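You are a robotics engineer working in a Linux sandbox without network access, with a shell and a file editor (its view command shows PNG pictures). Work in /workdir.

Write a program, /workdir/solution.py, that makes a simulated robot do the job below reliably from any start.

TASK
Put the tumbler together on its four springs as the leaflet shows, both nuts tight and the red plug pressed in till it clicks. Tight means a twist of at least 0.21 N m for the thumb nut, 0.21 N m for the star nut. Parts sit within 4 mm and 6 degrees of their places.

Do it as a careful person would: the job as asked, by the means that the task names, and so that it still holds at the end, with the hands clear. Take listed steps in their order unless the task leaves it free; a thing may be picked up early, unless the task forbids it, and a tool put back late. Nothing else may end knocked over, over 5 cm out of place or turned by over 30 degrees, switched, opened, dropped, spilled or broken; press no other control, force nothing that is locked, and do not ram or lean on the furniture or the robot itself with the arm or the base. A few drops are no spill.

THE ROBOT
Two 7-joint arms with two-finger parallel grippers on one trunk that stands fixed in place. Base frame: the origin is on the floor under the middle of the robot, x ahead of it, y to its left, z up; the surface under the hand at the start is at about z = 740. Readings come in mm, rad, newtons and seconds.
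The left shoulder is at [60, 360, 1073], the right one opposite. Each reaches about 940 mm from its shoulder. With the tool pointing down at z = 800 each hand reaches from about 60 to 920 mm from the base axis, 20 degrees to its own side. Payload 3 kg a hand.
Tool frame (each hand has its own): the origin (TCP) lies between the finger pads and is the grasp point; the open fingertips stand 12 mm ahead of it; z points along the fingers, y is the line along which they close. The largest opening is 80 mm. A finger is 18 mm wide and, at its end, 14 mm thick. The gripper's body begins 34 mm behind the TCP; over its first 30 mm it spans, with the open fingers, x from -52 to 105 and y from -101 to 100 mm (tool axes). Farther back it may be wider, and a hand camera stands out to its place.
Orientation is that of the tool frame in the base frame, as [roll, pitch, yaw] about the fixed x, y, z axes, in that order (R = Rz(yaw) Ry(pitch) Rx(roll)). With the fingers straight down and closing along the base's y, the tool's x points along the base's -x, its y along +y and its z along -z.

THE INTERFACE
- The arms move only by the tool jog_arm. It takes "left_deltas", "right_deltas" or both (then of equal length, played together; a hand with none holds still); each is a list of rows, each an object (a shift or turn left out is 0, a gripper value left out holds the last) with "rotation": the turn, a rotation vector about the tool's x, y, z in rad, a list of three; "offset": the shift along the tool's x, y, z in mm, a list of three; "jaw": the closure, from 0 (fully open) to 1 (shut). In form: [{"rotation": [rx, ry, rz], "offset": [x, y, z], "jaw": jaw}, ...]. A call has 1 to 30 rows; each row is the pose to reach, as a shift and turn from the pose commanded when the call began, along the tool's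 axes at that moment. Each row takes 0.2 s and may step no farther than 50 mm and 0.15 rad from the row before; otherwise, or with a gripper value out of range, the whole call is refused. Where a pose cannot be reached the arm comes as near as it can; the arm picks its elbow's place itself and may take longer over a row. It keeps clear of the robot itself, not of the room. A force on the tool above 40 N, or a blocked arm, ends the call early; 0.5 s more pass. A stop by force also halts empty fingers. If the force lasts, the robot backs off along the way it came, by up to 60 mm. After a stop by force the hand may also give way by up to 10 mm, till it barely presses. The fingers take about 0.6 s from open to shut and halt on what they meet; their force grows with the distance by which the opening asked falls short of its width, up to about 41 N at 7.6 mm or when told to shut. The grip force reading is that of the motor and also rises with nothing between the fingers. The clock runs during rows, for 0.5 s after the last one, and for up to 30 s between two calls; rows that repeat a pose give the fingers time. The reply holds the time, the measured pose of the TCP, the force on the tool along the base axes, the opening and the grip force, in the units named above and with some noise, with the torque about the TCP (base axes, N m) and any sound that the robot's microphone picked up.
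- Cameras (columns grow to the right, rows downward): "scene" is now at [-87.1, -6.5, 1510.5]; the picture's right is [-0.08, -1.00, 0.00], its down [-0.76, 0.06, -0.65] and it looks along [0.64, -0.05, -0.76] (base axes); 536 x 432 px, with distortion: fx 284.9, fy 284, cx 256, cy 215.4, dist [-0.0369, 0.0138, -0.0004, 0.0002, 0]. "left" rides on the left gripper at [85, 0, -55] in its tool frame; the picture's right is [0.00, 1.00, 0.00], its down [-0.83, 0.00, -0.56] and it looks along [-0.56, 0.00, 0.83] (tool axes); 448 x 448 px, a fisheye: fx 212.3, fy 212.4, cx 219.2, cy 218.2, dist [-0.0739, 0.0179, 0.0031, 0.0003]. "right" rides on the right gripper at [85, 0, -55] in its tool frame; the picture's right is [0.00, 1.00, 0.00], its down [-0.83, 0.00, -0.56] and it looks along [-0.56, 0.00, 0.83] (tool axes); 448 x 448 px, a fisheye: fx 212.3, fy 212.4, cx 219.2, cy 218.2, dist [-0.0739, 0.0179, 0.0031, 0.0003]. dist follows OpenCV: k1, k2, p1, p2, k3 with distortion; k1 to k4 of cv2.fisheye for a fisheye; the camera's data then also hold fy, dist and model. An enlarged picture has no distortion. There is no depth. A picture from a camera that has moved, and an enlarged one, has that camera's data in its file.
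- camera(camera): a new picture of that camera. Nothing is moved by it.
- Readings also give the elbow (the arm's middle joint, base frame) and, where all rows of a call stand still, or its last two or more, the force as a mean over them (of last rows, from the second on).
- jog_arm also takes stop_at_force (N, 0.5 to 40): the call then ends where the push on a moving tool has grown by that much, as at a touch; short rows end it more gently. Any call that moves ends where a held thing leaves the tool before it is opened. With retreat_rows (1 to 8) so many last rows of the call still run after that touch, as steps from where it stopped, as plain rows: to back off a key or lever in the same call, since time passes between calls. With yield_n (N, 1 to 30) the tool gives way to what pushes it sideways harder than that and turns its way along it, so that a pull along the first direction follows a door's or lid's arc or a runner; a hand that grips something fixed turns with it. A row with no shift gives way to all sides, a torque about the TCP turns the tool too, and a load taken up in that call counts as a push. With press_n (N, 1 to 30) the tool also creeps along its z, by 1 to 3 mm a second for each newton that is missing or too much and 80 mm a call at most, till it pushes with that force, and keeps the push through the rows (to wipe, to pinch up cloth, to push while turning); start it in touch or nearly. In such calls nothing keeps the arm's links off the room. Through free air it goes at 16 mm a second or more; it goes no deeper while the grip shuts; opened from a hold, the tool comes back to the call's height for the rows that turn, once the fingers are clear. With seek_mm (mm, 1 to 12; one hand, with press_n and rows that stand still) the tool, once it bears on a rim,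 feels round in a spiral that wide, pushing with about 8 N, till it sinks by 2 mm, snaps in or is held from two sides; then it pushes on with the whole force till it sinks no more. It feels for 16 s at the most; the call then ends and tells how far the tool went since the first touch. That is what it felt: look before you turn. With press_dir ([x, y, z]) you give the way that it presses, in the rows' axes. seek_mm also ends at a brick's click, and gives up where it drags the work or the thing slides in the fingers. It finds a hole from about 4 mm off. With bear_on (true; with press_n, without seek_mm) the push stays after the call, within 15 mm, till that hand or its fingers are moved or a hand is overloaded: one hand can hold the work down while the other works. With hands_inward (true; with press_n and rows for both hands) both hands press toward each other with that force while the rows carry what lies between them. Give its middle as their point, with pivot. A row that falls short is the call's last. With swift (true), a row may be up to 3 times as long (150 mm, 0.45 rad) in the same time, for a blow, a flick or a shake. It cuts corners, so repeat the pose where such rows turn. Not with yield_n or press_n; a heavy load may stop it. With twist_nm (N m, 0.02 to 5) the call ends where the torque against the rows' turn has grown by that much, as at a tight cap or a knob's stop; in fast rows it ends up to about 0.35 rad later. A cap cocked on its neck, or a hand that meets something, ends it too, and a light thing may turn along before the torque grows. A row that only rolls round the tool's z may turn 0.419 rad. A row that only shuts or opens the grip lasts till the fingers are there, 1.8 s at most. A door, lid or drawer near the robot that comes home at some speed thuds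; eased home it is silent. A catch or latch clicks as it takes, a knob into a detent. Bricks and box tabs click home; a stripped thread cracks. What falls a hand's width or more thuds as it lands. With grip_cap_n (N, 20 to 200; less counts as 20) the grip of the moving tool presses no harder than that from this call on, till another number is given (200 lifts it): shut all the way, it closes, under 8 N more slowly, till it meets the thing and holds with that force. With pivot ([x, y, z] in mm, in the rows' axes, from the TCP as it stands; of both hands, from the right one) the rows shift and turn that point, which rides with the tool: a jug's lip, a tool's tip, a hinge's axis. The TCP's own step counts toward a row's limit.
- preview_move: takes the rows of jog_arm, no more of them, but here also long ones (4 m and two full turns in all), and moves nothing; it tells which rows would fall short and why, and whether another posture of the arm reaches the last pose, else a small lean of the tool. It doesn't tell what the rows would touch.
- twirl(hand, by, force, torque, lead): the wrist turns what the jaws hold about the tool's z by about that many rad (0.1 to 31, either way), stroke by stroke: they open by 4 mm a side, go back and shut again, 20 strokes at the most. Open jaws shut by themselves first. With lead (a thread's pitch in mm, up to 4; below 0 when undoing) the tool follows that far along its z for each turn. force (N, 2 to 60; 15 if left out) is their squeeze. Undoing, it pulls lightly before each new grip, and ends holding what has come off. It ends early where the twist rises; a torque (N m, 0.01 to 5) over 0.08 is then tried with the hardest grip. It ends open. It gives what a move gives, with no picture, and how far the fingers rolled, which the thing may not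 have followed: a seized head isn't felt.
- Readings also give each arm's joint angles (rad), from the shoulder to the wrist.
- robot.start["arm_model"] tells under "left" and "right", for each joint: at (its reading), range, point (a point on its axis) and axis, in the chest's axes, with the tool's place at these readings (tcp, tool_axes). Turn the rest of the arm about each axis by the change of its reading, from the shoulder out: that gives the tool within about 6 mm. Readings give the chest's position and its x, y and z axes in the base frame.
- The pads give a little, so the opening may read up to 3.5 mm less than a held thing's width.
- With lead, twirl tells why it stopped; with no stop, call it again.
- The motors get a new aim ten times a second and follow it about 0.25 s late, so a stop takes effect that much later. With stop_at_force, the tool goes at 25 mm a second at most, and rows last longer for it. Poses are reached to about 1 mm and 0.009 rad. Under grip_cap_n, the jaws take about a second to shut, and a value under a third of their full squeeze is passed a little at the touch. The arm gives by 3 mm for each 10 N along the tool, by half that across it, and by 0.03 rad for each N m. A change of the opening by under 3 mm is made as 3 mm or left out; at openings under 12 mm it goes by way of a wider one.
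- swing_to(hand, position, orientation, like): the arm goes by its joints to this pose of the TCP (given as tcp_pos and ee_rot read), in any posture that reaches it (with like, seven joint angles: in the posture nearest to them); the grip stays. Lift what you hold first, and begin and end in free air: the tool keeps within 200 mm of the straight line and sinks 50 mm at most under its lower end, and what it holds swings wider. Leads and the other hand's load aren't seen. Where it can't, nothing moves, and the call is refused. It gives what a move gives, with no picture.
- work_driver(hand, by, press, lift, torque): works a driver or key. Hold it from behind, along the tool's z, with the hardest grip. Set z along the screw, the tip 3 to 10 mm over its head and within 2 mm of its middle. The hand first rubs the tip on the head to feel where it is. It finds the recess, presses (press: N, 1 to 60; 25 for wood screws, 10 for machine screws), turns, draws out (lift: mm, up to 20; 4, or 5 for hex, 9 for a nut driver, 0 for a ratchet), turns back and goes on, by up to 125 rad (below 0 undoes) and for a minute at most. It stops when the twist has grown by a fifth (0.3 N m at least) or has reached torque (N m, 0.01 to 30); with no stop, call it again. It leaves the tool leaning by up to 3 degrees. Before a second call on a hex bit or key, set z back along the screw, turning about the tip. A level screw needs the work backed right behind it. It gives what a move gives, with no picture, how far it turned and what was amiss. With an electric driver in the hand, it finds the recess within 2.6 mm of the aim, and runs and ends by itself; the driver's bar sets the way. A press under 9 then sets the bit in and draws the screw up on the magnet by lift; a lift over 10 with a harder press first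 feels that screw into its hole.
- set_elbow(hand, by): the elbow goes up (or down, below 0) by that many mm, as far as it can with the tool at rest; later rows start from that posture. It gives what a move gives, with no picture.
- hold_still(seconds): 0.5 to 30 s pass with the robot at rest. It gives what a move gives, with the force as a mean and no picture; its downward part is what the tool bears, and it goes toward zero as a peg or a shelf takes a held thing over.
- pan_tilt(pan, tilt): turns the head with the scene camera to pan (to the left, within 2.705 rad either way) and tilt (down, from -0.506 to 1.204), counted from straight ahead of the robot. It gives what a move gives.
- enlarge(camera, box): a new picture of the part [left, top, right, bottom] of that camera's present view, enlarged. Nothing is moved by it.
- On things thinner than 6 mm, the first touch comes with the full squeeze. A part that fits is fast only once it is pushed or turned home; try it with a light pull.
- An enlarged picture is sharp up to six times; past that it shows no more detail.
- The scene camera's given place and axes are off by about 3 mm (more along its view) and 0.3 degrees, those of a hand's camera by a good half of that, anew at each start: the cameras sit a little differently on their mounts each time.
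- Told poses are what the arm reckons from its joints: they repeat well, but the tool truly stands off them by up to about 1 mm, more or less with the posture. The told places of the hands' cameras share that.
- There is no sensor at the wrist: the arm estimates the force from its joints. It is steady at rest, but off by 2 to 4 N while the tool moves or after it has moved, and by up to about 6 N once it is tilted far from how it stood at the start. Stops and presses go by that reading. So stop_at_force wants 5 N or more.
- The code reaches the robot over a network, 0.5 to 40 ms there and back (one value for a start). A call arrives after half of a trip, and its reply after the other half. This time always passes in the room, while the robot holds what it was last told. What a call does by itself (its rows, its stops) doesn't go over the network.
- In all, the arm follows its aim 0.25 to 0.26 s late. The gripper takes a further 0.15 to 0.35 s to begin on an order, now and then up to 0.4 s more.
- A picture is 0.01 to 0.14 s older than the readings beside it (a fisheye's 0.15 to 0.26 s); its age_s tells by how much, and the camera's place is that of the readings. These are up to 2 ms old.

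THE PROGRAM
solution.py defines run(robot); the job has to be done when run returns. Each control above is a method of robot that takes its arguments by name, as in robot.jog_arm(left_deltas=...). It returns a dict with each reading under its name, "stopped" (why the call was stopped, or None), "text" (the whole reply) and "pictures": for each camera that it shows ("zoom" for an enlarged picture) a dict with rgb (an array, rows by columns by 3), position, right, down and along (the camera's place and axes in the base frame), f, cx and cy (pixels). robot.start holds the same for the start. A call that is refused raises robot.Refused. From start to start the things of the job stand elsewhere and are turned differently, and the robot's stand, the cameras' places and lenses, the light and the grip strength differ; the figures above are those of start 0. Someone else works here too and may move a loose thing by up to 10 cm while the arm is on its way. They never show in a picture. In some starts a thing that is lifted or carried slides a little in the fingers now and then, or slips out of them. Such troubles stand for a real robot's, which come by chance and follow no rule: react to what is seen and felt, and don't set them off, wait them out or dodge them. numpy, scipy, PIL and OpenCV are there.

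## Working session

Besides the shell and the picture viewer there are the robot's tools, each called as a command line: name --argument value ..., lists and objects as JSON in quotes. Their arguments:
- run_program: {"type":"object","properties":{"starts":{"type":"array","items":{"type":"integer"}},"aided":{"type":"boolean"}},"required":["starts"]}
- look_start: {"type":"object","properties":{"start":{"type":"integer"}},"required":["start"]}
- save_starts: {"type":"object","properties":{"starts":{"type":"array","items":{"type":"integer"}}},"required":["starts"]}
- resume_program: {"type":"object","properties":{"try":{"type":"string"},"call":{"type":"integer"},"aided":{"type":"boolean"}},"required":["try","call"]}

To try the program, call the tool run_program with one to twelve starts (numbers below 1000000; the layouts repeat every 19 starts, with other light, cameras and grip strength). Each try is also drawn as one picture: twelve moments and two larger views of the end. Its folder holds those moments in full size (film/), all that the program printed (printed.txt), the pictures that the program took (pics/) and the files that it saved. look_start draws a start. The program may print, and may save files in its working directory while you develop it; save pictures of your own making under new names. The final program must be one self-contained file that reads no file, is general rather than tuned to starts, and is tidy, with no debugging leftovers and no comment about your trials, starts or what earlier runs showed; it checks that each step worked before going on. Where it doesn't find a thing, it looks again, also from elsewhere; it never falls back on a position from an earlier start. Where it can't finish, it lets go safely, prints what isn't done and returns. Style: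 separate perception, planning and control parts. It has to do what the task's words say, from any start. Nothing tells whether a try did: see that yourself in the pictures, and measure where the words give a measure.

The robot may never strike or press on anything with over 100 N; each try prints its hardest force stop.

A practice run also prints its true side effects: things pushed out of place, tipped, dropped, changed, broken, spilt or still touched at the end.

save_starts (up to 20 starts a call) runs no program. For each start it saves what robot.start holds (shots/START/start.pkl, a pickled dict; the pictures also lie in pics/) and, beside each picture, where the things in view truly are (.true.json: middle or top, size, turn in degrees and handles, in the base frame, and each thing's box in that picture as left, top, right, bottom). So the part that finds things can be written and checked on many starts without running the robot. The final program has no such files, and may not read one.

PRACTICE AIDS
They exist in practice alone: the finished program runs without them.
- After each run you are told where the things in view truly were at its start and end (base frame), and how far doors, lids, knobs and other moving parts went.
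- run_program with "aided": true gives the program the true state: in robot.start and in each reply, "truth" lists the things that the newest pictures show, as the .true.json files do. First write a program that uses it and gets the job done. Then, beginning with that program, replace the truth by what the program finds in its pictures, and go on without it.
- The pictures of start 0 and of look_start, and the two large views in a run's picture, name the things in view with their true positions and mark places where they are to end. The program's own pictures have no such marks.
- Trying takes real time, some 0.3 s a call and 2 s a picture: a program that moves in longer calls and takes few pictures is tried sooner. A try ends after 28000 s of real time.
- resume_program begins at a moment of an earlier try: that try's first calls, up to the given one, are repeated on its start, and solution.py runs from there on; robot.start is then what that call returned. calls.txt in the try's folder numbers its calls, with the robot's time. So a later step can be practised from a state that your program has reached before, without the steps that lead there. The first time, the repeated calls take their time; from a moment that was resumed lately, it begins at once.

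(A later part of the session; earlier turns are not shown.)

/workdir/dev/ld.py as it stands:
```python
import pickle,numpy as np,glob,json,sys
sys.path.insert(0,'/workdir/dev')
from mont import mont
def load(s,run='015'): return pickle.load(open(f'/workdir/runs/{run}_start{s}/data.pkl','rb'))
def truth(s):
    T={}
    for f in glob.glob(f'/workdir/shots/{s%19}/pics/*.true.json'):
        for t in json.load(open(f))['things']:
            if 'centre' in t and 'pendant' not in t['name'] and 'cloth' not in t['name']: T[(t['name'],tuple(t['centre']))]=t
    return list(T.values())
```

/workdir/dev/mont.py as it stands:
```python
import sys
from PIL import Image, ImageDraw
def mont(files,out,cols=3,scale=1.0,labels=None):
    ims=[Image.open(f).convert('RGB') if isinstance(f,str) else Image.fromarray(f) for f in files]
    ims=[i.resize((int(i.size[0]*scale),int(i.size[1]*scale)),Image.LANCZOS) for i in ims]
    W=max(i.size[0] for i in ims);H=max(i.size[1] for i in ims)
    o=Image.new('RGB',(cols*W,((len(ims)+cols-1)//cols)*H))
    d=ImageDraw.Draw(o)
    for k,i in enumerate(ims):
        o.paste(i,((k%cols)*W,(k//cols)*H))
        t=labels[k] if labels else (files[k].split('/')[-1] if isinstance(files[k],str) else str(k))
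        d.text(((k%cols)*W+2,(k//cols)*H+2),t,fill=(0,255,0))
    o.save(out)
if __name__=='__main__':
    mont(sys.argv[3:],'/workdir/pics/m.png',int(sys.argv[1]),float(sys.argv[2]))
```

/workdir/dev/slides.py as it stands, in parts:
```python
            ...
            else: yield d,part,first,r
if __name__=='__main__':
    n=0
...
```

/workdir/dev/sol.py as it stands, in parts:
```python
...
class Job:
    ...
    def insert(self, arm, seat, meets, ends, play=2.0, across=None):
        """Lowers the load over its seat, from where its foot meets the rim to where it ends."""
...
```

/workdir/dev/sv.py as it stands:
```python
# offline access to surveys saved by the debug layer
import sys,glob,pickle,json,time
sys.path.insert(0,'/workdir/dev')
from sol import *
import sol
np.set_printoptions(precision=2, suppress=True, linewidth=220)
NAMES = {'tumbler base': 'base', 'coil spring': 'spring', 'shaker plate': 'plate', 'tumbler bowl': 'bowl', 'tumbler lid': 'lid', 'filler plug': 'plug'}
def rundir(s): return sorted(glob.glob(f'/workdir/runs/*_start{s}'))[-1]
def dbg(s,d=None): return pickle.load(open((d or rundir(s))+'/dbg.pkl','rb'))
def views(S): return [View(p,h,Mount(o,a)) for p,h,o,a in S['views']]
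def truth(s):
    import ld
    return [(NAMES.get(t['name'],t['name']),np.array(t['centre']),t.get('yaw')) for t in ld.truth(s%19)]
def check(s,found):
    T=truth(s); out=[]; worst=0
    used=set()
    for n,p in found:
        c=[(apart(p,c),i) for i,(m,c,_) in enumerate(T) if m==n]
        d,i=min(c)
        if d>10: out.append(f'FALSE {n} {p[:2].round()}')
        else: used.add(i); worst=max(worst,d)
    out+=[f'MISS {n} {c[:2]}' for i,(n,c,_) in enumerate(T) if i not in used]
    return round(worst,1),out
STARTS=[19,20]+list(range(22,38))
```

run_program --starts '[39,42,43,44,46,48,51,53,55,58]' --aided true

```text
start 39: the program ran to its end; ended at 671 s after 438 calls; force stops 0; side effects: none; picture: runs/030_start39/film.png
truly, at the start (base frame, mm): tumbler base middle [629.0, -15.0, 776.0], turned 5.0 degrees; coil spring middle [701.0, -129.0, 755.0], turned -19.0 degrees; coil spring middle [753.0, -59.0, 755.0], turned -151.0 degrees; coil spring middle [753.0, 9.0, 755.0], turned -33.0 degrees; coil spring middle [724.0, -299.0, 755.0], turned -88.0 degrees; shaker plate middle [711.0, 166.0, 796.0], turned -98.0 degrees; tumbler bowl middle [389.0, 43.0, 770.0], turned 99.0 degrees; clamp washer middle [600.0, -140.0, 744.0], turned 7.0 degrees; tumbler lid middle [452.0, -211.0, 751.0], turned 55.0 degrees; thumb nut middle [724.0, -188.0, 747.0], turned -67.0 degrees; star nut middle [634.0, -248.0, 749.0], turned 50.0 degrees; filler plug middle [366.0, -79.0, 749.0], turned -21.0 degrees; copper fan pendant middle [613.0, 325.0, 770.0], turned -90.0 degrees; gold fan pendant middle [577.0, 325.0, 770.0], turned -90.0 degrees; black fan pendant middle [649.0, 325.0, 770.0], turned -90.0 degrees; black fan pendant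 middle [541.0, 325.0, 770.0], turned -90.0 degrees
truly, at the end (base frame, mm): tumbler base middle [629.0, -15.0, 776.0], turned 5.0 degrees; coil spring middle [701.0, -129.0, 755.0], turned -19.0 degrees; coil spring middle [752.0, -60.0, 755.0], turned -151.0 degrees; coil spring middle [754.0, 9.0, 755.0], turned -34.0 degrees; coil spring middle [748.0, -306.0, 749.0], turned -111.0 degrees; shaker plate middle [709.0, 168.0, 796.0], turned -97.0 degrees; tumbler bowl middle [392.0, 46.0, 770.0], turned 103.0 degrees; clamp washer middle [601.0, -140.0, 744.0], turned 7.0 degrees; tumbler lid middle [453.0, -210.0, 751.0], turned 55.0 degrees; thumb nut middle [724.0, -188.0, 747.0], turned -67.0 degrees; star nut middle [762.0, -347.0, 749.0], turned 46.0 degrees; filler plug middle [359.0, -85.0, 751.0], turned -29.0 degrees; rack foot middle [605.0, 530.0, 859.0], turned -90.0 degrees; hook bar middle [497.0, 530.0, 748.0], turned -90.0 degrees; leaflet middle [894.0, -25.0, 873.0], turned -90.0 degrees; black fan pendant middle [541.0, 325.0, 770.0], turned -90.0 degrees
plain sprin 0/1; sprin 0/1; clamp 0/1; thumb 0/1; rubbe 0/1; star  180/161; plug 49/9; lid 0/2; bowl 0/4; plate 0/2

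start 42: the program ran to its end; ended at 713 s after 471 calls; force stops 0; side effects: tumbler plate was dropped, not set down; tumbler lid was dropped, not set down; tumbler nut was dropped, not set down; picture: runs/030_start42/film.png
truly, at the start (base frame, mm): tumbler base middle [612.0, -7.0, 776.0], turned 87.0 degrees; coil spring middle [434.0, -60.0, 755.0], turned 134.0 degrees; coil spring middle [535.0, -120.0, 755.0], turned 90.0 degrees; coil spring middle [662.0, -119.0, 755.0], turned -47.0 degrees; coil spring middle [762.0, -32.0, 755.0], turned -88.0 degrees; shaker plate middle [715.0, 153.0, 796.0], turned -87.0 degrees; tumbler bowl middle [491.0, 180.0, 770.0], turned -16.0 degrees; clamp washer middle [716.0, -170.0, 744.0], turned -143.0 degrees; tumbler lid middle [581.0, -249.0, 751.0], turned -175.0 degrees; rubber washer middle [801.0, -339.0, 744.0], turned -13.0 degrees; thumb nut middle [698.0, -292.0, 747.0], turned -81.0 degrees; star nut middle [847.0, -279.0, 749.0], turned 154.0 degrees; filler plug middle [381.0, -30.0, 749.0], turned 80.0 degrees; copper fan pendant middle [613.0, 325.0, 770.0], turned -90.0 degrees; black fan pendant middle [649.0, 325.0, 770.0], turned -90.0 degrees; gold fan pendant middle [577.0, 325.0, 770.0], turned -90.0 degrees
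truly, at the end (base frame, mm): tumbler base middle [612.0, -7.0, 776.0], turned 87.0 degrees; coil spring middle [434.0, -60.0, 755.0], turned 134.0 degrees; coil spring middle [535.0, -120.0, 755.0], turned 90.0 degrees; coil spring middle [460.0, -164.0, 749.0], turned -91.0 degrees; coil spring middle [567.0, -640.0, 749.0], turned 101.0 degrees; shaker plate middle [700.0, 200.0, 796.0], turned -87.0 degrees; tumbler bowl middle [442.0, 219.0, 770.0], turned -10.0 degrees; clamp washer middle [666.0, -228.0, 745.0], turned -128.0 degrees; tumbler lid middle [567.0, -555.0, 758.0], turned -175.0 degrees; rubber washer middle [738.0, -355.0, 744.0], turned -9.0 degrees; thumb nut middle [715.0, -305.0, 747.0], turned -87.0 degrees; star nut middle [778.0, -149.0, 749.0], turned -23.0 degrees; filler plug middle [595.0, 96.0, 749.0], turned 24.0 degrees; rack foot middle [605.0, 530.0, 859.0], turned -90.0 degrees; hook bar middle [497.0, 530.0, 748.0], turned -90.0 degrees; black fan pendant middle [541.0, 325.0, 770.0], turned -90.0 degrees
pitched sprin 90/74; sprin 90/14; clamp 180/88; thumb 0/3; rubbe: the fingers missed the rubber washer; star  180/129; plug 180/228; lid: there is no free spot for the lid; bowl 0/27; plate 0/1

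start 43: the program ran to its end; ended at 768 s after 493 calls; force stops 0; side effects: tumbler plug on the floor; tumbler bowl was dropped, not set down; tumbler nut was dropped, not set down; tumbler lid was dropped, not set down; picture: runs/030_start43/film.png
truly, at the start (base frame, mm): tumbler base middle [679.0, 74.0, 776.0], turned -91.0 degrees; coil spring middle [846.0, 16.0, 755.0], turned -83.0 degrees; coil spring middle [462.0, 177.0, 755.0], turned -179.0 degrees; coil spring middle [488.0, 57.0, 755.0], turned 16.0 degrees; coil spring middle [793.0, 49.0, 755.0], turned -154.0 degrees; shaker plate middle [800.0, 228.0, 796.0], turned -87.0 degrees; tumbler bowl middle [655.0, 265.0, 770.0], turned -90.0 degrees; clamp washer middle [568.0, -11.0, 744.0], turned 150.0 degrees; tumbler lid middle [598.0, -132.0, 751.0], turned -89.0 degrees; rubber washer middle [751.0, -185.0, 744.0], turned -165.0 degrees; thumb nut middle [551.0, 97.0, 747.0], turned -125.0 degrees; star nut middle [792.0, -264.0, 749.0], turned 179.0 degrees; filler plug middle [799.0, -59.0, 749.0], turned -141.0 degrees; copper fan pendant middle [605.0, 425.0, 770.0], turned -90.0 degrees; black fan pendant middle [641.0, 425.0, 770.0], turned -90.0 degrees; gold fan pendant middle [677.0, 425.0, 770.0], turned -90.0 degrees
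truly, at the end (base frame, mm): tumbler base middle [679.0, 74.0, 776.0], turned -91.0 degrees; coil spring middle [873.0, -59.0, 749.0], turned -48.0 degrees; coil spring middle [485.0, 112.0, 749.0], turned -159.0 degrees; coil spring middle [488.0, 57.0, 755.0], turned 16.0 degrees; coil spring middle [793.0, 49.0, 755.0], turned -154.0 degrees; shaker plate middle [795.0, 275.0, 796.0], turned -83.0 degrees; tumbler bowl middle [557.0, 265.0, 770.0], turned -87.0 degrees; clamp washer middle [521.0, -90.0, 745.0], turned -173.0 degrees; tumbler lid middle [739.0, -140.0, 751.0], turned 0.0 degrees; rubber washer middle [834.0, -9.0, 744.0], turned -176.0 degrees; thumb nut middle [571.0, -45.0, 754.0], turned 91.0 degrees; star nut middle [907.0, -286.0, 749.0], turned 149.0 degrees; leaflet middle [999.0, 70.0, 873.0], turned -90.0 degrees; cloth middle [696.0, -367.0, 756.0], its own corners [[649.0, -460.0, 752.0], [700.0, -449.0, 755.0], [692.0, -260.0, 741.0], [630.0, -353.0, 741.0]], 29% lying open; leaflet middle [919.0, -520.0, 873.0], turned -90.0 degrees
pitched sprin 90/93; sprin 90/135; clamp 180/59; thumb 90/234; rubbe 180/188; star  180/92; plug 90/1569; plug: the right hand cannot get a view of a part; lid 0/1; bowl 0/5; plate 0/16

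start 44: the program ran to its end; ended at 693 s after 454 calls; force stops 0; side effects: none; picture: runs/030_start44/film.png
truly, at the start (base frame, mm): tumbler base middle [576.0, 53.0, 776.0], turned -88.0 degrees; coil spring middle [447.0, 153.0, 755.0], turned 148.0 degrees; coil spring middle [441.0, -68.0, 755.0], turned 80.0 degrees; coil spring middle [695.0, -288.0, 755.0], turned 97.0 degrees; coil spring middle [729.0, -135.0, 755.0], turned -142.0 degrees; shaker plate middle [703.0, 262.0, 796.0], turned -99.0 degrees; tumbler bowl middle [464.0, 279.0, 770.0], turned 119.0 degrees; clamp washer middle [379.0, 94.0, 744.0], turned -80.0 degrees; tumbler lid middle [572.0, -122.0, 751.0], turned -84.0 degrees; rubber washer middle [718.0, -187.0, 744.0], turned 156.0 degrees; thumb nut middle [759.0, -76.0, 747.0], turned 103.0 degrees; star nut middle [797.0, -243.0, 749.0], turned 9.0 degrees; filler plug middle [450.0, 93.0, 749.0], turned 109.0 degrees; cloth middle [596.0, -367.0, 756.0], its own corners [[550.0, -460.0, 752.0], [600.0, -449.0, 755.0], [592.0, -260.0, 741.0], [530.0, -353.0, 741.0]], 28% lying open; gold fan pendant middle [577.0, 425.0, 770.0], turned -90.0 degrees; copper fan pendant middle [613.0, 425.0, 770.0], turned -90.0 degrees
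truly, at the end (base frame, mm): tumbler base middle [576.0, 53.0, 776.0], turned -88.0 degrees; coil spring middle [448.0, 153.0, 755.0], turned 149.0 degrees; coil spring middle [444.0, -68.0, 755.0], turned 81.0 degrees; coil spring middle [695.0, -288.0, 755.0], turned 97.0 degrees; coil spring middle [729.0, -135.0, 755.0], turned -142.0 degrees; shaker plate middle [702.0, 262.0, 796.0], turned -98.0 degrees; tumbler bowl middle [462.0, 277.0, 770.0], turned 117.0 degrees; clamp washer middle [379.0, 94.0, 744.0], turned -81.0 degrees; tumbler lid middle [570.0, -122.0, 751.0], turned -84.0 degrees; rubber washer middle [718.0, -188.0, 744.0], turned 162.0 degrees; thumb nut middle [766.0, -32.0, 747.0], turned -122.0 degrees; star nut middle [796.0, -244.0, 749.0], turned 9.0 degrees; filler plug middle [457.0, 93.0, 751.0], turned 105.0 degrees; leaflet middle [899.0, 70.0, 873.0], turned -91.0 degrees; leaflet middle [819.0, -520.0, 873.0], turned -90.0 degrees; cloth middle [596.0, -367.0, 756.0], its own corners [[550.0, -460.0, 752.0], [600.0, -449.0, 755.0], [592.0, -260.0, 741.0], [530.0, -353.0, 741.0]], 28% lying open
plain sprin 0/1; sprin 0/3; clamp 0/1; thumb 180/45; rubbe 0/1; star  0/1; plug 49/7; lid 0/2; bowl 0/3; plate 0/1

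start 46: the program ran to its end; ended at 645 s after 402 calls; force stops 0; side effects: none; picture: runs/030_start46/film.png
truly, at the start (base frame, mm): tumbler base middle [590.0, 25.0, 776.0], turned -90.0 degrees; coil spring middle [600.0, -210.0, 755.0], turned 87.0 degrees; coil spring middle [395.0, -11.0, 755.0], turned -139.0 degrees; coil spring middle [761.0, 11.0, 755.0], turned -133.0 degrees; coil spring middle [460.0, -11.0, 755.0], turned 38.0 degrees; shaker plate middle [725.0, 200.0, 796.0], turned -90.0 degrees; tumbler bowl middle [566.0, 218.0, 770.0], turned -82.0 degrees; clamp washer middle [706.0, -21.0, 744.0], turned 149.0 degrees; tumbler lid middle [483.0, -184.0, 751.0], turned -96.0 degrees; rubber washer middle [458.0, 83.0, 744.0], turned 57.0 degrees; thumb nut middle [742.0, -155.0, 747.0], turned 66.0 degrees; star nut middle [765.0, 100.0, 749.0], turned 172.0 degrees; filler plug middle [374.0, 33.0, 749.0], turned 1.0 degrees; copper fan pendant middle [505.0, 375.0, 770.0], turned -90.0 degrees; black fan pendant middle [541.0, 375.0, 770.0], turned -90.0 degrees; gold fan pendant middle [577.0, 375.0, 770.0], turned -90.0 degrees
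truly, at the end (base frame, mm): tumbler base middle [590.0, 25.0, 776.0], turned -90.0 degrees; coil spring middle [601.0, -210.0, 755.0], turned 87.0 degrees; coil spring middle [396.0, -10.0, 755.0], turned -138.0 degrees; coil spring middle [761.0, 11.0, 755.0], turned -133.0 degrees; coil spring middle [405.0, -76.0, 755.0], turned 45.0 degrees; shaker plate middle [727.0, 199.0, 796.0], turned -90.0 degrees; tumbler bowl middle [559.0, 216.0, 770.0], turned -83.0 degrees; clamp washer middle [707.0, -21.0, 744.0], turned 149.0 degrees; tumbler lid middle [483.0, -183.0, 751.0], turned -97.0 degrees; rubber washer middle [460.0, 82.0, 744.0], turned 63.0 degrees; thumb nut middle [743.0, -155.0, 747.0], turned 66.0 degrees; star nut middle [766.0, 100.0, 749.0], turned 173.0 degrees; filler plug middle [377.0, 44.0, 749.0], turned 1.0 degrees; leaflet middle [900.0, 38.0, 873.0], turned -90.0 degrees; cloth middle [596.0, -417.0, 756.0], its own corners [[549.0, -510.0, 752.0], [600.0, -499.0, 755.0], [592.0, -310.0, 741.0], [530.0, -403.0, 741.0]], 28% lying open; leaflet middle [819.0, -570.0, 873.0], turned -90.0 degrees
plain sprin 0/1; sprin 0/1; clamp 0/0; thumb 0/1; rubbe 0/2; star  0/1; plug 0/11; lid: the lid slipped out of the fingers; bowl 0/6; plate 0/2

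start 48: the program ran to its end; ended at 674 s after 453 calls; force stops 0; side effects: tumbler pad on the floor; picture: runs/030_start48/film.png
truly, at the start (base frame, mm): tumbler base middle [640.0, -75.0, 776.0], turned -90.0 degrees; coil spring middle [529.0, -27.0, 755.0], turned -9.0 degrees; coil spring middle [791.0, -270.0, 755.0], turned 3.0 degrees; coil spring middle [796.0, -216.0, 755.0], turned -57.0 degrees; coil spring middle [574.0, -295.0, 755.0], turned -8.0 degrees; shaker plate middle [771.0, 108.0, 796.0], turned -90.0 degrees; tumbler bowl middle [589.0, 114.0, 770.0], turned 30.0 degrees; clamp washer middle [857.0, -347.0, 744.0], turned 113.0 degrees; tumbler lid middle [427.0, -189.0, 751.0], turned -108.0 degrees; rubber washer middle [586.0, -251.0, 744.0], turned -73.0 degrees; thumb nut middle [798.0, -49.0, 747.0], turned 75.0 degrees; star nut middle [797.0, -104.0, 749.0], turned 167.0 degrees; filler plug middle [624.0, -194.0, 749.0], turned 10.0 degrees; copper fan pendant middle [663.0, 275.0, 770.0], turned -90.0 degrees; gold fan pendant middle [627.0, 275.0, 770.0], turned -90.0 degrees; black fan pendant middle [699.0, 275.0, 770.0], turned -90.0 degrees
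truly, at the end (base frame, mm): 
pitched sprin 90/97; sprin 0/9; clamp 180/19; thumb 180/76; rubbe 90/388; star : the star nut slipped out of the fingers; plug gone; lid gone; bowl gone; plate gone

start 51: the program ran to its end; ended at 690 s after 442 calls; force stops 0; side effects: none; picture: runs/030_start51/film.png
truly, at the start (base frame, mm): tumbler base middle [590.0, 25.0, 776.0], turned -90.0 degrees; coil spring middle [609.0, 221.0, 755.0], turned -1.0 degrees; coil spring middle [732.0, -103.0, 755.0], turned -173.0 degrees; coil spring middle [599.0, 168.0, 755.0], turned 11.0 degrees; coil spring middle [689.0, -108.0, 755.0], turned -61.0 degrees; shaker plate middle [712.0, 237.0, 796.0], turned -99.0 degrees; tumbler bowl middle [462.0, 205.0, 770.0], turned 175.0 degrees; clamp washer middle [698.0, -227.0, 744.0], turned 169.0 degrees; tumbler lid middle [531.0, -160.0, 751.0], turned 110.0 degrees; rubber washer middle [654.0, -165.0, 744.0], turned 107.0 degrees; thumb nut middle [445.0, 55.0, 747.0], turned -62.0 degrees; star nut middle [719.0, -51.0, 749.0], turned -153.0 degrees; filler plug middle [481.0, -13.0, 749.0], turned -34.0 degrees; black fan pendant middle [541.0, 375.0, 770.0], turned -90.0 degrees; copper fan pendant middle [505.0, 375.0, 770.0], turned -90.0 degrees; gold fan pendant middle [577.0, 375.0, 770.0], turned -90.0 degrees
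truly, at the end (base frame, mm): tumbler base middle [590.0, 25.0, 776.0], turned -90.0 degrees; coil spring middle [609.0, 221.0, 755.0], turned -1.0 degrees; coil spring middle [732.0, -103.0, 755.0], turned -173.0 degrees; coil spring middle [599.0, 168.0, 755.0], turned 12.0 degrees; coil spring middle [689.0, -107.0, 755.0], turned -61.0 degrees; shaker plate middle [713.0, 238.0, 796.0], turned -99.0 degrees; tumbler bowl middle [460.0, 203.0, 770.0], turned 172.0 degrees; clamp washer middle [698.0, -228.0, 744.0], turned 168.0 degrees; tumbler lid middle [533.0, -161.0, 751.0], turned 110.0 degrees; rubber washer middle [654.0, -165.0, 744.0], turned 107.0 degrees; thumb nut middle [444.0, 56.0, 747.0], turned -62.0 degrees; star nut middle [718.0, -51.0, 749.0], turned -153.0 degrees; filler plug middle [474.0, 2.0, 753.0], turned 28.0 degrees; leaflet middle [896.0, 14.0, 873.0], turned -91.0 degrees; leaflet middle [819.0, -570.0, 873.0], turned -90.0 degrees; cloth middle [596.0, -417.0, 756.0], its own corners [[549.0, -510.0, 752.0], [600.0, -499.0, 755.0], [592.0, -310.0, 741.0], [530.0, -403.0, 741.0]], 28% lying open
plain sprin 0/1; sprin 0/1; clamp 0/1; thumb 0/1; rubbe 0/2; star  0/0; plug 90/16; lid 0/3; bowl 0/3; plate 0/2

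start 53: the program ran to its end; ended at 713 s after 465 calls; force stops 0; side effects: tumbler plate was dropped, not set down; tumbler lid was dropped, not set down; tumbler bowl was dropped, not set down; tumbler nut was dropped, not set down; picture: runs/030_start53/film.png
truly, at the start (base frame, mm): tumbler base middle [580.0, -130.0, 776.0], turned -87.0 degrees; coil spring middle [713.0, -156.0, 755.0], turned 40.0 degrees; coil spring middle [588.0, -29.0, 755.0], turned -2.0 degrees; coil spring middle [693.0, -261.0, 755.0], turned 34.0 degrees; coil spring middle [757.0, -121.0, 755.0], turned -25.0 degrees; shaker plate middle [715.0, 40.0, 796.0], turned -94.0 degrees; tumbler bowl middle [464.0, 73.0, 770.0], turned -74.0 degrees; clamp washer middle [837.0, -428.0, 744.0], turned -128.0 degrees; tumbler lid middle [575.0, -331.0, 751.0], turned -98.0 degrees; rubber washer middle [433.0, -167.0, 744.0], turned 51.0 degrees; thumb nut middle [704.0, -309.0, 747.0], turned -4.0 degrees; star nut middle [739.0, -378.0, 749.0], turned 114.0 degrees; filler plug middle [728.0, -73.0, 749.0], turned -147.0 degrees; gold fan pendant middle [577.0, 225.0, 770.0], turned -90.0 degrees; copper fan pendant middle [613.0, 225.0, 770.0], turned -90.0 degrees; black fan pendant middle [541.0, 225.0, 770.0], turned -90.0 degrees
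truly, at the end (base frame, mm): tumbler base middle [580.0, -130.0, 776.0], turned -87.0 degrees; coil spring middle [514.0, -212.0, 749.0], turned 124.0 degrees; coil spring middle [588.0, -29.0, 755.0], turned -2.0 degrees; coil spring middle [598.0, -242.0, 749.0], turned -76.0 degrees; coil spring middle [757.0, -121.0, 755.0], turned -25.0 degrees; shaker plate middle [700.0, 81.0, 796.0], turned -94.0 degrees; tumbler bowl middle [399.0, 84.0, 770.0], turned -73.0 degrees; clamp washer middle [694.0, -391.0, 745.0], turned -6.0 degrees; tumbler lid middle [439.0, -320.0, 751.0], turned 1.0 degrees; rubber washer middle [301.0, -368.0, 744.0], turned -85.0 degrees; thumb nut middle [686.0, -324.0, 747.0], turned -7.0 degrees; star nut middle [636.0, -266.0, 753.0], turned -67.0 degrees; filler plug middle [588.0, 50.0, 749.0], turned -157.0 degrees; rack foot middle [605.0, 430.0, 859.0], turned -90.0 degrees; hook bar middle [497.0, 430.0, 748.0], turned -90.0 degrees; copper fan pendant middle [505.0, 225.0, 770.0], turned -90.0 degrees
pitched sprin 90/124; sprin 90/36; clamp 180/43; thumb 0/10; rubbe 0/230; star  9/33; plug 0/2; lid 0/1; bowl 0/4; plate 0/2

start 55: the program ran to its end; ended at 638 s after 432 calls; force stops 0; side effects: none; picture: runs/030_start55/film.png
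truly, at the start (base frame, mm): tumbler base middle [597.0, -19.0, 776.0], turned -94.0 degrees; coil spring middle [763.0, -194.0, 755.0], turned 114.0 degrees; coil spring middle [598.0, -158.0, 755.0], turned -165.0 degrees; coil spring middle [377.0, -94.0, 755.0], turned 132.0 degrees; coil spring middle [725.0, -19.0, 755.0], turned 41.0 degrees; shaker plate middle [642.0, 155.0, 796.0], turned 170.0 degrees; tumbler bowl middle [367.0, 131.0, 770.0], turned -109.0 degrees; clamp washer middle [713.0, -350.0, 744.0], turned 60.0 degrees; tumbler lid middle [393.0, -240.0, 751.0], turned -173.0 degrees; rubber washer middle [768.0, -47.0, 744.0], turned 96.0 degrees; thumb nut middle [443.0, -48.0, 747.0], turned 41.0 degrees; star nut middle [592.0, -256.0, 749.0], turned -90.0 degrees; filler plug middle [725.0, -132.0, 749.0], turned -91.0 degrees; gold fan pendant middle [577.0, 325.0, 770.0], turned -90.0 degrees; black fan pendant middle [541.0, 325.0, 770.0], turned -90.0 degrees; copper fan pendant middle [613.0, 325.0, 770.0], turned -90.0 degrees
truly, at the end (base frame, mm): tumbler base middle [597.0, -19.0, 776.0], turned -94.0 degrees; coil spring middle [763.0, -195.0, 755.0], turned 114.0 degrees; coil spring middle [598.0, -158.0, 755.0], turned -165.0 degrees; coil spring middle [377.0, -94.0, 755.0], turned 132.0 degrees; coil spring middle [725.0, -19.0, 755.0], turned 41.0 degrees; shaker plate middle [642.0, 156.0, 796.0], turned 170.0 degrees; tumbler bowl middle [365.0, 127.0, 770.0], turned -112.0 degrees; clamp washer middle [714.0, -350.0, 744.0], turned 59.0 degrees; tumbler lid middle [395.0, -239.0, 751.0], turned -173.0 degrees; rubber washer middle [706.0, -101.0, 744.0], turned 32.0 degrees; thumb nut middle [444.0, -47.0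, 747.0], turned 41.0 degrees; star nut middle [592.0, -254.0, 749.0], turned -91.0 degrees; filler plug middle [744.0, -94.0, 749.0], turned -39.0 degrees; rack foot middle [605.0, 530.0, 859.0], turned -90.0 degrees; hook bar middle [497.0, 530.0, 748.0], turned -90.0 degrees; copper fan pendant middle [505.0, 325.0, 770.0], turned -90.0 degrees
plain sprin 0/0; sprin 0/1; clamp 0/2; thumb 0/1; rubbe 90/91; star  0/2; plug 180/52; lid 0/1; bowl 0/4; plate 0/1

start 58: the program ran to its end; ended at 649 s after 420 calls; force stops 0; side effects: none; picture: runs/030_start58/film.png
truly, at the start (base frame, mm): tumbler base middle [629.0, -15.0, 776.0], turned 5.0 degrees; coil spring middle [701.0, -129.0, 755.0], turned -19.0 degrees; coil spring middle [753.0, -59.0, 755.0], turned -151.0 degrees; coil spring middle [753.0, 9.0, 755.0], turned -33.0 degrees; coil spring middle [724.0, -299.0, 755.0], turned -88.0 degrees; shaker plate middle [711.0, 166.0, 796.0], turned -98.0 degrees; tumbler bowl middle [389.0, 43.0, 770.0], turned 99.0 degrees; clamp washer middle [600.0, -140.0, 744.0], turned 7.0 degrees; tumbler lid middle [452.0, -211.0, 751.0], turned 55.0 degrees; rubber washer middle [896.0, -277.0, 744.0], turned -27.0 degrees; thumb nut middle [724.0, -188.0, 747.0], turned -67.0 degrees; star nut middle [634.0, -248.0, 749.0], turned 50.0 degrees; filler plug middle [366.0, -79.0, 749.0], turned -21.0 degrees; copper fan pendant middle [613.0, 325.0, 770.0], turned -90.0 degrees; gold fan pendant middle [577.0, 325.0, 770.0], turned -90.0 degrees; black fan pendant middle [649.0, 325.0, 770.0], turned -90.0 degrees
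truly, at the end (base frame, mm): tumbler base middle [629.0, -15.0, 776.0], turned 5.0 degrees; coil spring middle [702.0, -129.0, 755.0], turned -19.0 degrees; coil spring middle [753.0, -59.0, 755.0], turned -151.0 degrees; coil spring middle [753.0, 9.0, 755.0], turned -33.0 degrees; coil spring middle [724.0, -299.0, 755.0], turned -88.0 degrees; shaker plate middle [712.0, 166.0, 796.0], turned -97.0 degrees; tumbler bowl middle [390.0, 46.0, 770.0], turned 102.0 degrees; clamp washer middle [601.0, -141.0, 744.0], turned 6.0 degrees; tumbler lid middle [453.0, -212.0, 751.0], turned 55.0 degrees; thumb nut middle [722.0, -187.0, 747.0], turned -66.0 degrees; star nut middle [634.0, -249.0, 749.0], turned 50.0 degrees; filler plug middle [374.0, -85.0, 751.0], turned -15.0 degrees; rack foot middle [605.0, 530.0, 859.0], turned -90.0 degrees; hook bar middle [497.0, 530.0, 748.0], turned -90.0 degrees; leaflet middle [894.0, -25.0, 873.0], turned -90.0 degrees; black fan pendant middle [541.0, 325.0, 770.0], turned -90.0 degrees
plain sprin 0/1; sprin 0/1; clamp 0/1; thumb 0/3; rubbe 0/4; star  0/2; plug 49/9; lid 0/1; bowl 0/3; plate 0/2
```

```bash
cd /workdir; cat > /tmp/d1.py <<'E'
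import sys; sys.path.insert(0,'/workdir/dev')
from sv import *
def shots():
    out=[]
    for d in sorted(glob.glob('/workdir/runs/030*')):
        for s in dbg(0,d)['shots']:
            s['V']=views(s); s['start']=d[-2:]; out.append(s)
    return sorted(out,key=lambda s:(s['truth']['name'],s['truth']['tilt']))
if __name__=='__main__':
    S=shots(); print([(i,s['truth']['name'][:5],s['truth']['tilt']) for i,s in enumerate(S)]); print(S[0]['truth'])
    def row(s):
        ims=[cv2.resize(v.picture['rgb'],(300,300),interpolation=cv2.INTER_AREA) for v in s['V']]; im=np.hstack(ims).copy()
        cv2.putText(im,f"{s['start']} {s['truth']['name']} {s['truth']['tilt']}",(3,14),0,.5,(255,255,0),1); return im
    seen={}; R=[]
    for s in S:
        k=(s['truth']['name'],s['truth']['tilt']); seen[k]=seen.get(k,0)+1
        if seen[k]<=(2 if k[0] in('spring',) else 1): R.append(row(s))
    R+=[R[0]*0]*(len(R)%2)
    cv2.imwrite('/tmp/a.png',np.vstack([np.hstack(R[i:i+2]) for i in range(0,len(R),2)])[...,::-1])
E
python /tmp/d1.py; tail -5 runs/030_start48/log.txt | cut -c1-200
```

```text
[(0, 'clamp', 180), (1, 'clamp', 180), (2, 'clamp', 180), (3, 'clamp', 180), (4, 'plug', 49), (5, 'plug', 49), (6, 'plug', 49), (7, 'plug', 90), (8, 'plug', 180), (9, 'plug', 180), (10, 'rubbe', 90), (11, 'rubbe', 180), (12, 'sprin', 90), (13, 'sprin', 90), (14, 'sprin', 90), (15, 'sprin', 90), (16, 'sprin', 90), (17, 'sprin', 90), (18, 'star ', 180), (19, 'star ', 180), (20, 'thumb', 90), (21, 'thumb', 180), (22, 'thumb', 180)]
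{'name': 'clamp washer', 'centre': [666.0, -228.0, 745.0], 'size': [32.0, 32.0, 9.0], 'yaw': -128.0, 'tilt': 180, 'foot_top_z': [740.0, 749.0]}
#450   . send<look_down_on<refine_base r t=671 [554.3, -74.4, 1071.0] [-3.14  0.    0.  ] q [ 0.61  0.07 -0.09 -2.62] F [1.2, -2.5, 2.5] Tz 0.05 gap 79.9 
#451   . send<look_down_on<refine_base r t=673 [554.2, -74.0, 930.6] [-3.14  0.    0.  ] q [ 0.66  0.25 -0.14 -2.66] F [1.6, 1.7, 4.7] Tz 0.2 gap 79.9 
#453 FIT BASE refine_base<survey<run [640.74 -75.45 740.8    0.     0.    -1.57] d [0.29 0.21 0.   0.   0.   0.  ] s=0.61 
#453 FIT BASE refine_base<survey<run [640.78 -75.45 740.8    0.     0.    -1.57] d [0.04 0.   0.   0.   0.   0.  ] s=0.71 
#453 base [640.45 -75.66 740.8    0.     0.    -1.57] sprin(575,-297) sprin(799,-215) sprin(606,-321) sprin(796,317) plate(740,120) bowl(518,124) clamp(654,-325) thumb(813,-269) lid(440,-181) star (79
```

View /tmp/a.png

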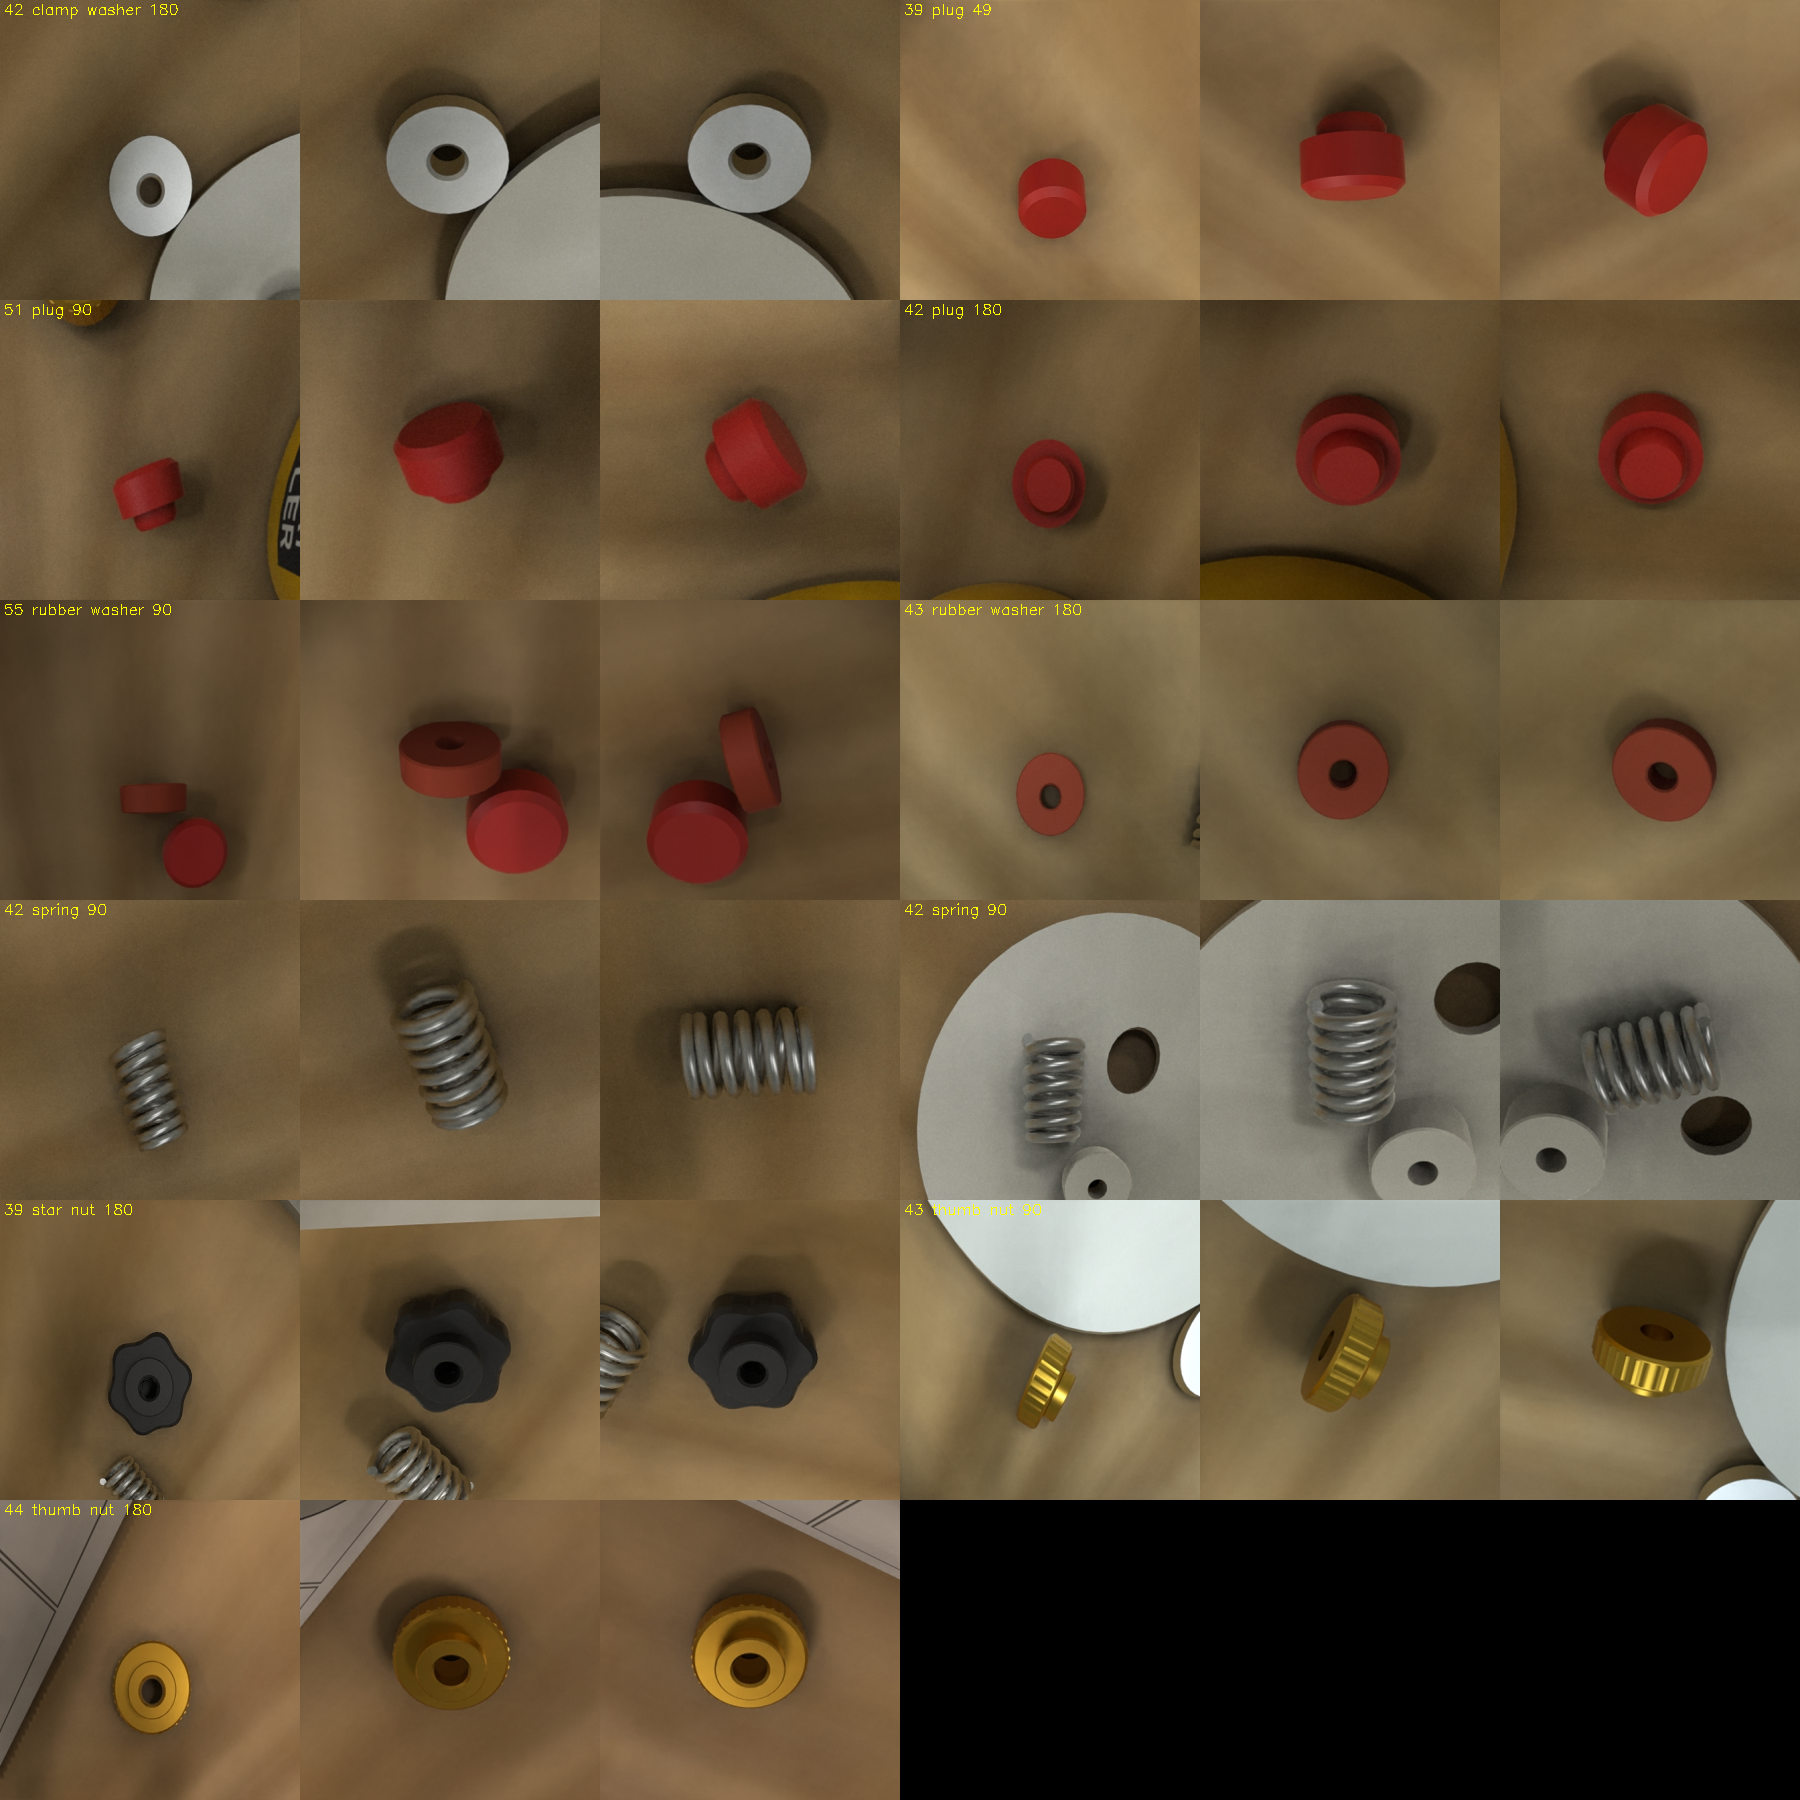

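```bash
cd /workdir; cat > /tmp/d2.py <<'E'
import sys; sys.path.insert(0,'/workdir/dev')
from sv import *
R=dbg(0,'/workdir/runs/029_start54')['recs']
r=[x for x in R if x['name']=='BOWL' and x['n']>735]; print([(x['n'],x['by']) for x in r])
r0=[x for x in R if x['name']=='BOWL' and x['n']<735]
ims=[cv2.resize(x['pic']['rgb'],(600,600)) for x in (r[0],r0[0],r0[3])]
cv2.imwrite('/tmp/a.png',np.hstack(ims)[...,::-1])
E
python /tmp/d2.py; python - <<'E'
import sys; sys.path.insert(0,'/workdir/dev')
import ld
for t in ld.truth(0): print(t['name'],t.get('size'))
E
```

```text
[(760, ['inspect', 'fetch', 'fit_next']), (760, ['inspect', 'fetch', 'fit_next']), (795, ['inspect', 'fetch', 'fit_next']), (795, ['inspect', 'fetch', 'fit_next'])]
tumbler base [140.0, 140.0, 73.0]
coil spring [20.0, 20.0, 30.0]
coil spring [20.0, 20.0, 30.0]
coil spring [20.0, 20.0, 30.0]
coil spring [20.0, 20.0, 30.0]
shaker plate [116.0, 116.0, 112.0]
tumbler bowl [137.0, 137.0, 60.0]
clamp washer [32.0, 32.0, 9.0]
tumbler lid [141.0, 141.0, 23.0]
rubber washer [24.0, 24.0, 8.0]
thumb nut [30.0, 30.0, 14.0]
star nut [32.0, 32.0, 19.0]
filler plug [25.0, 25.0, 18.0]
```

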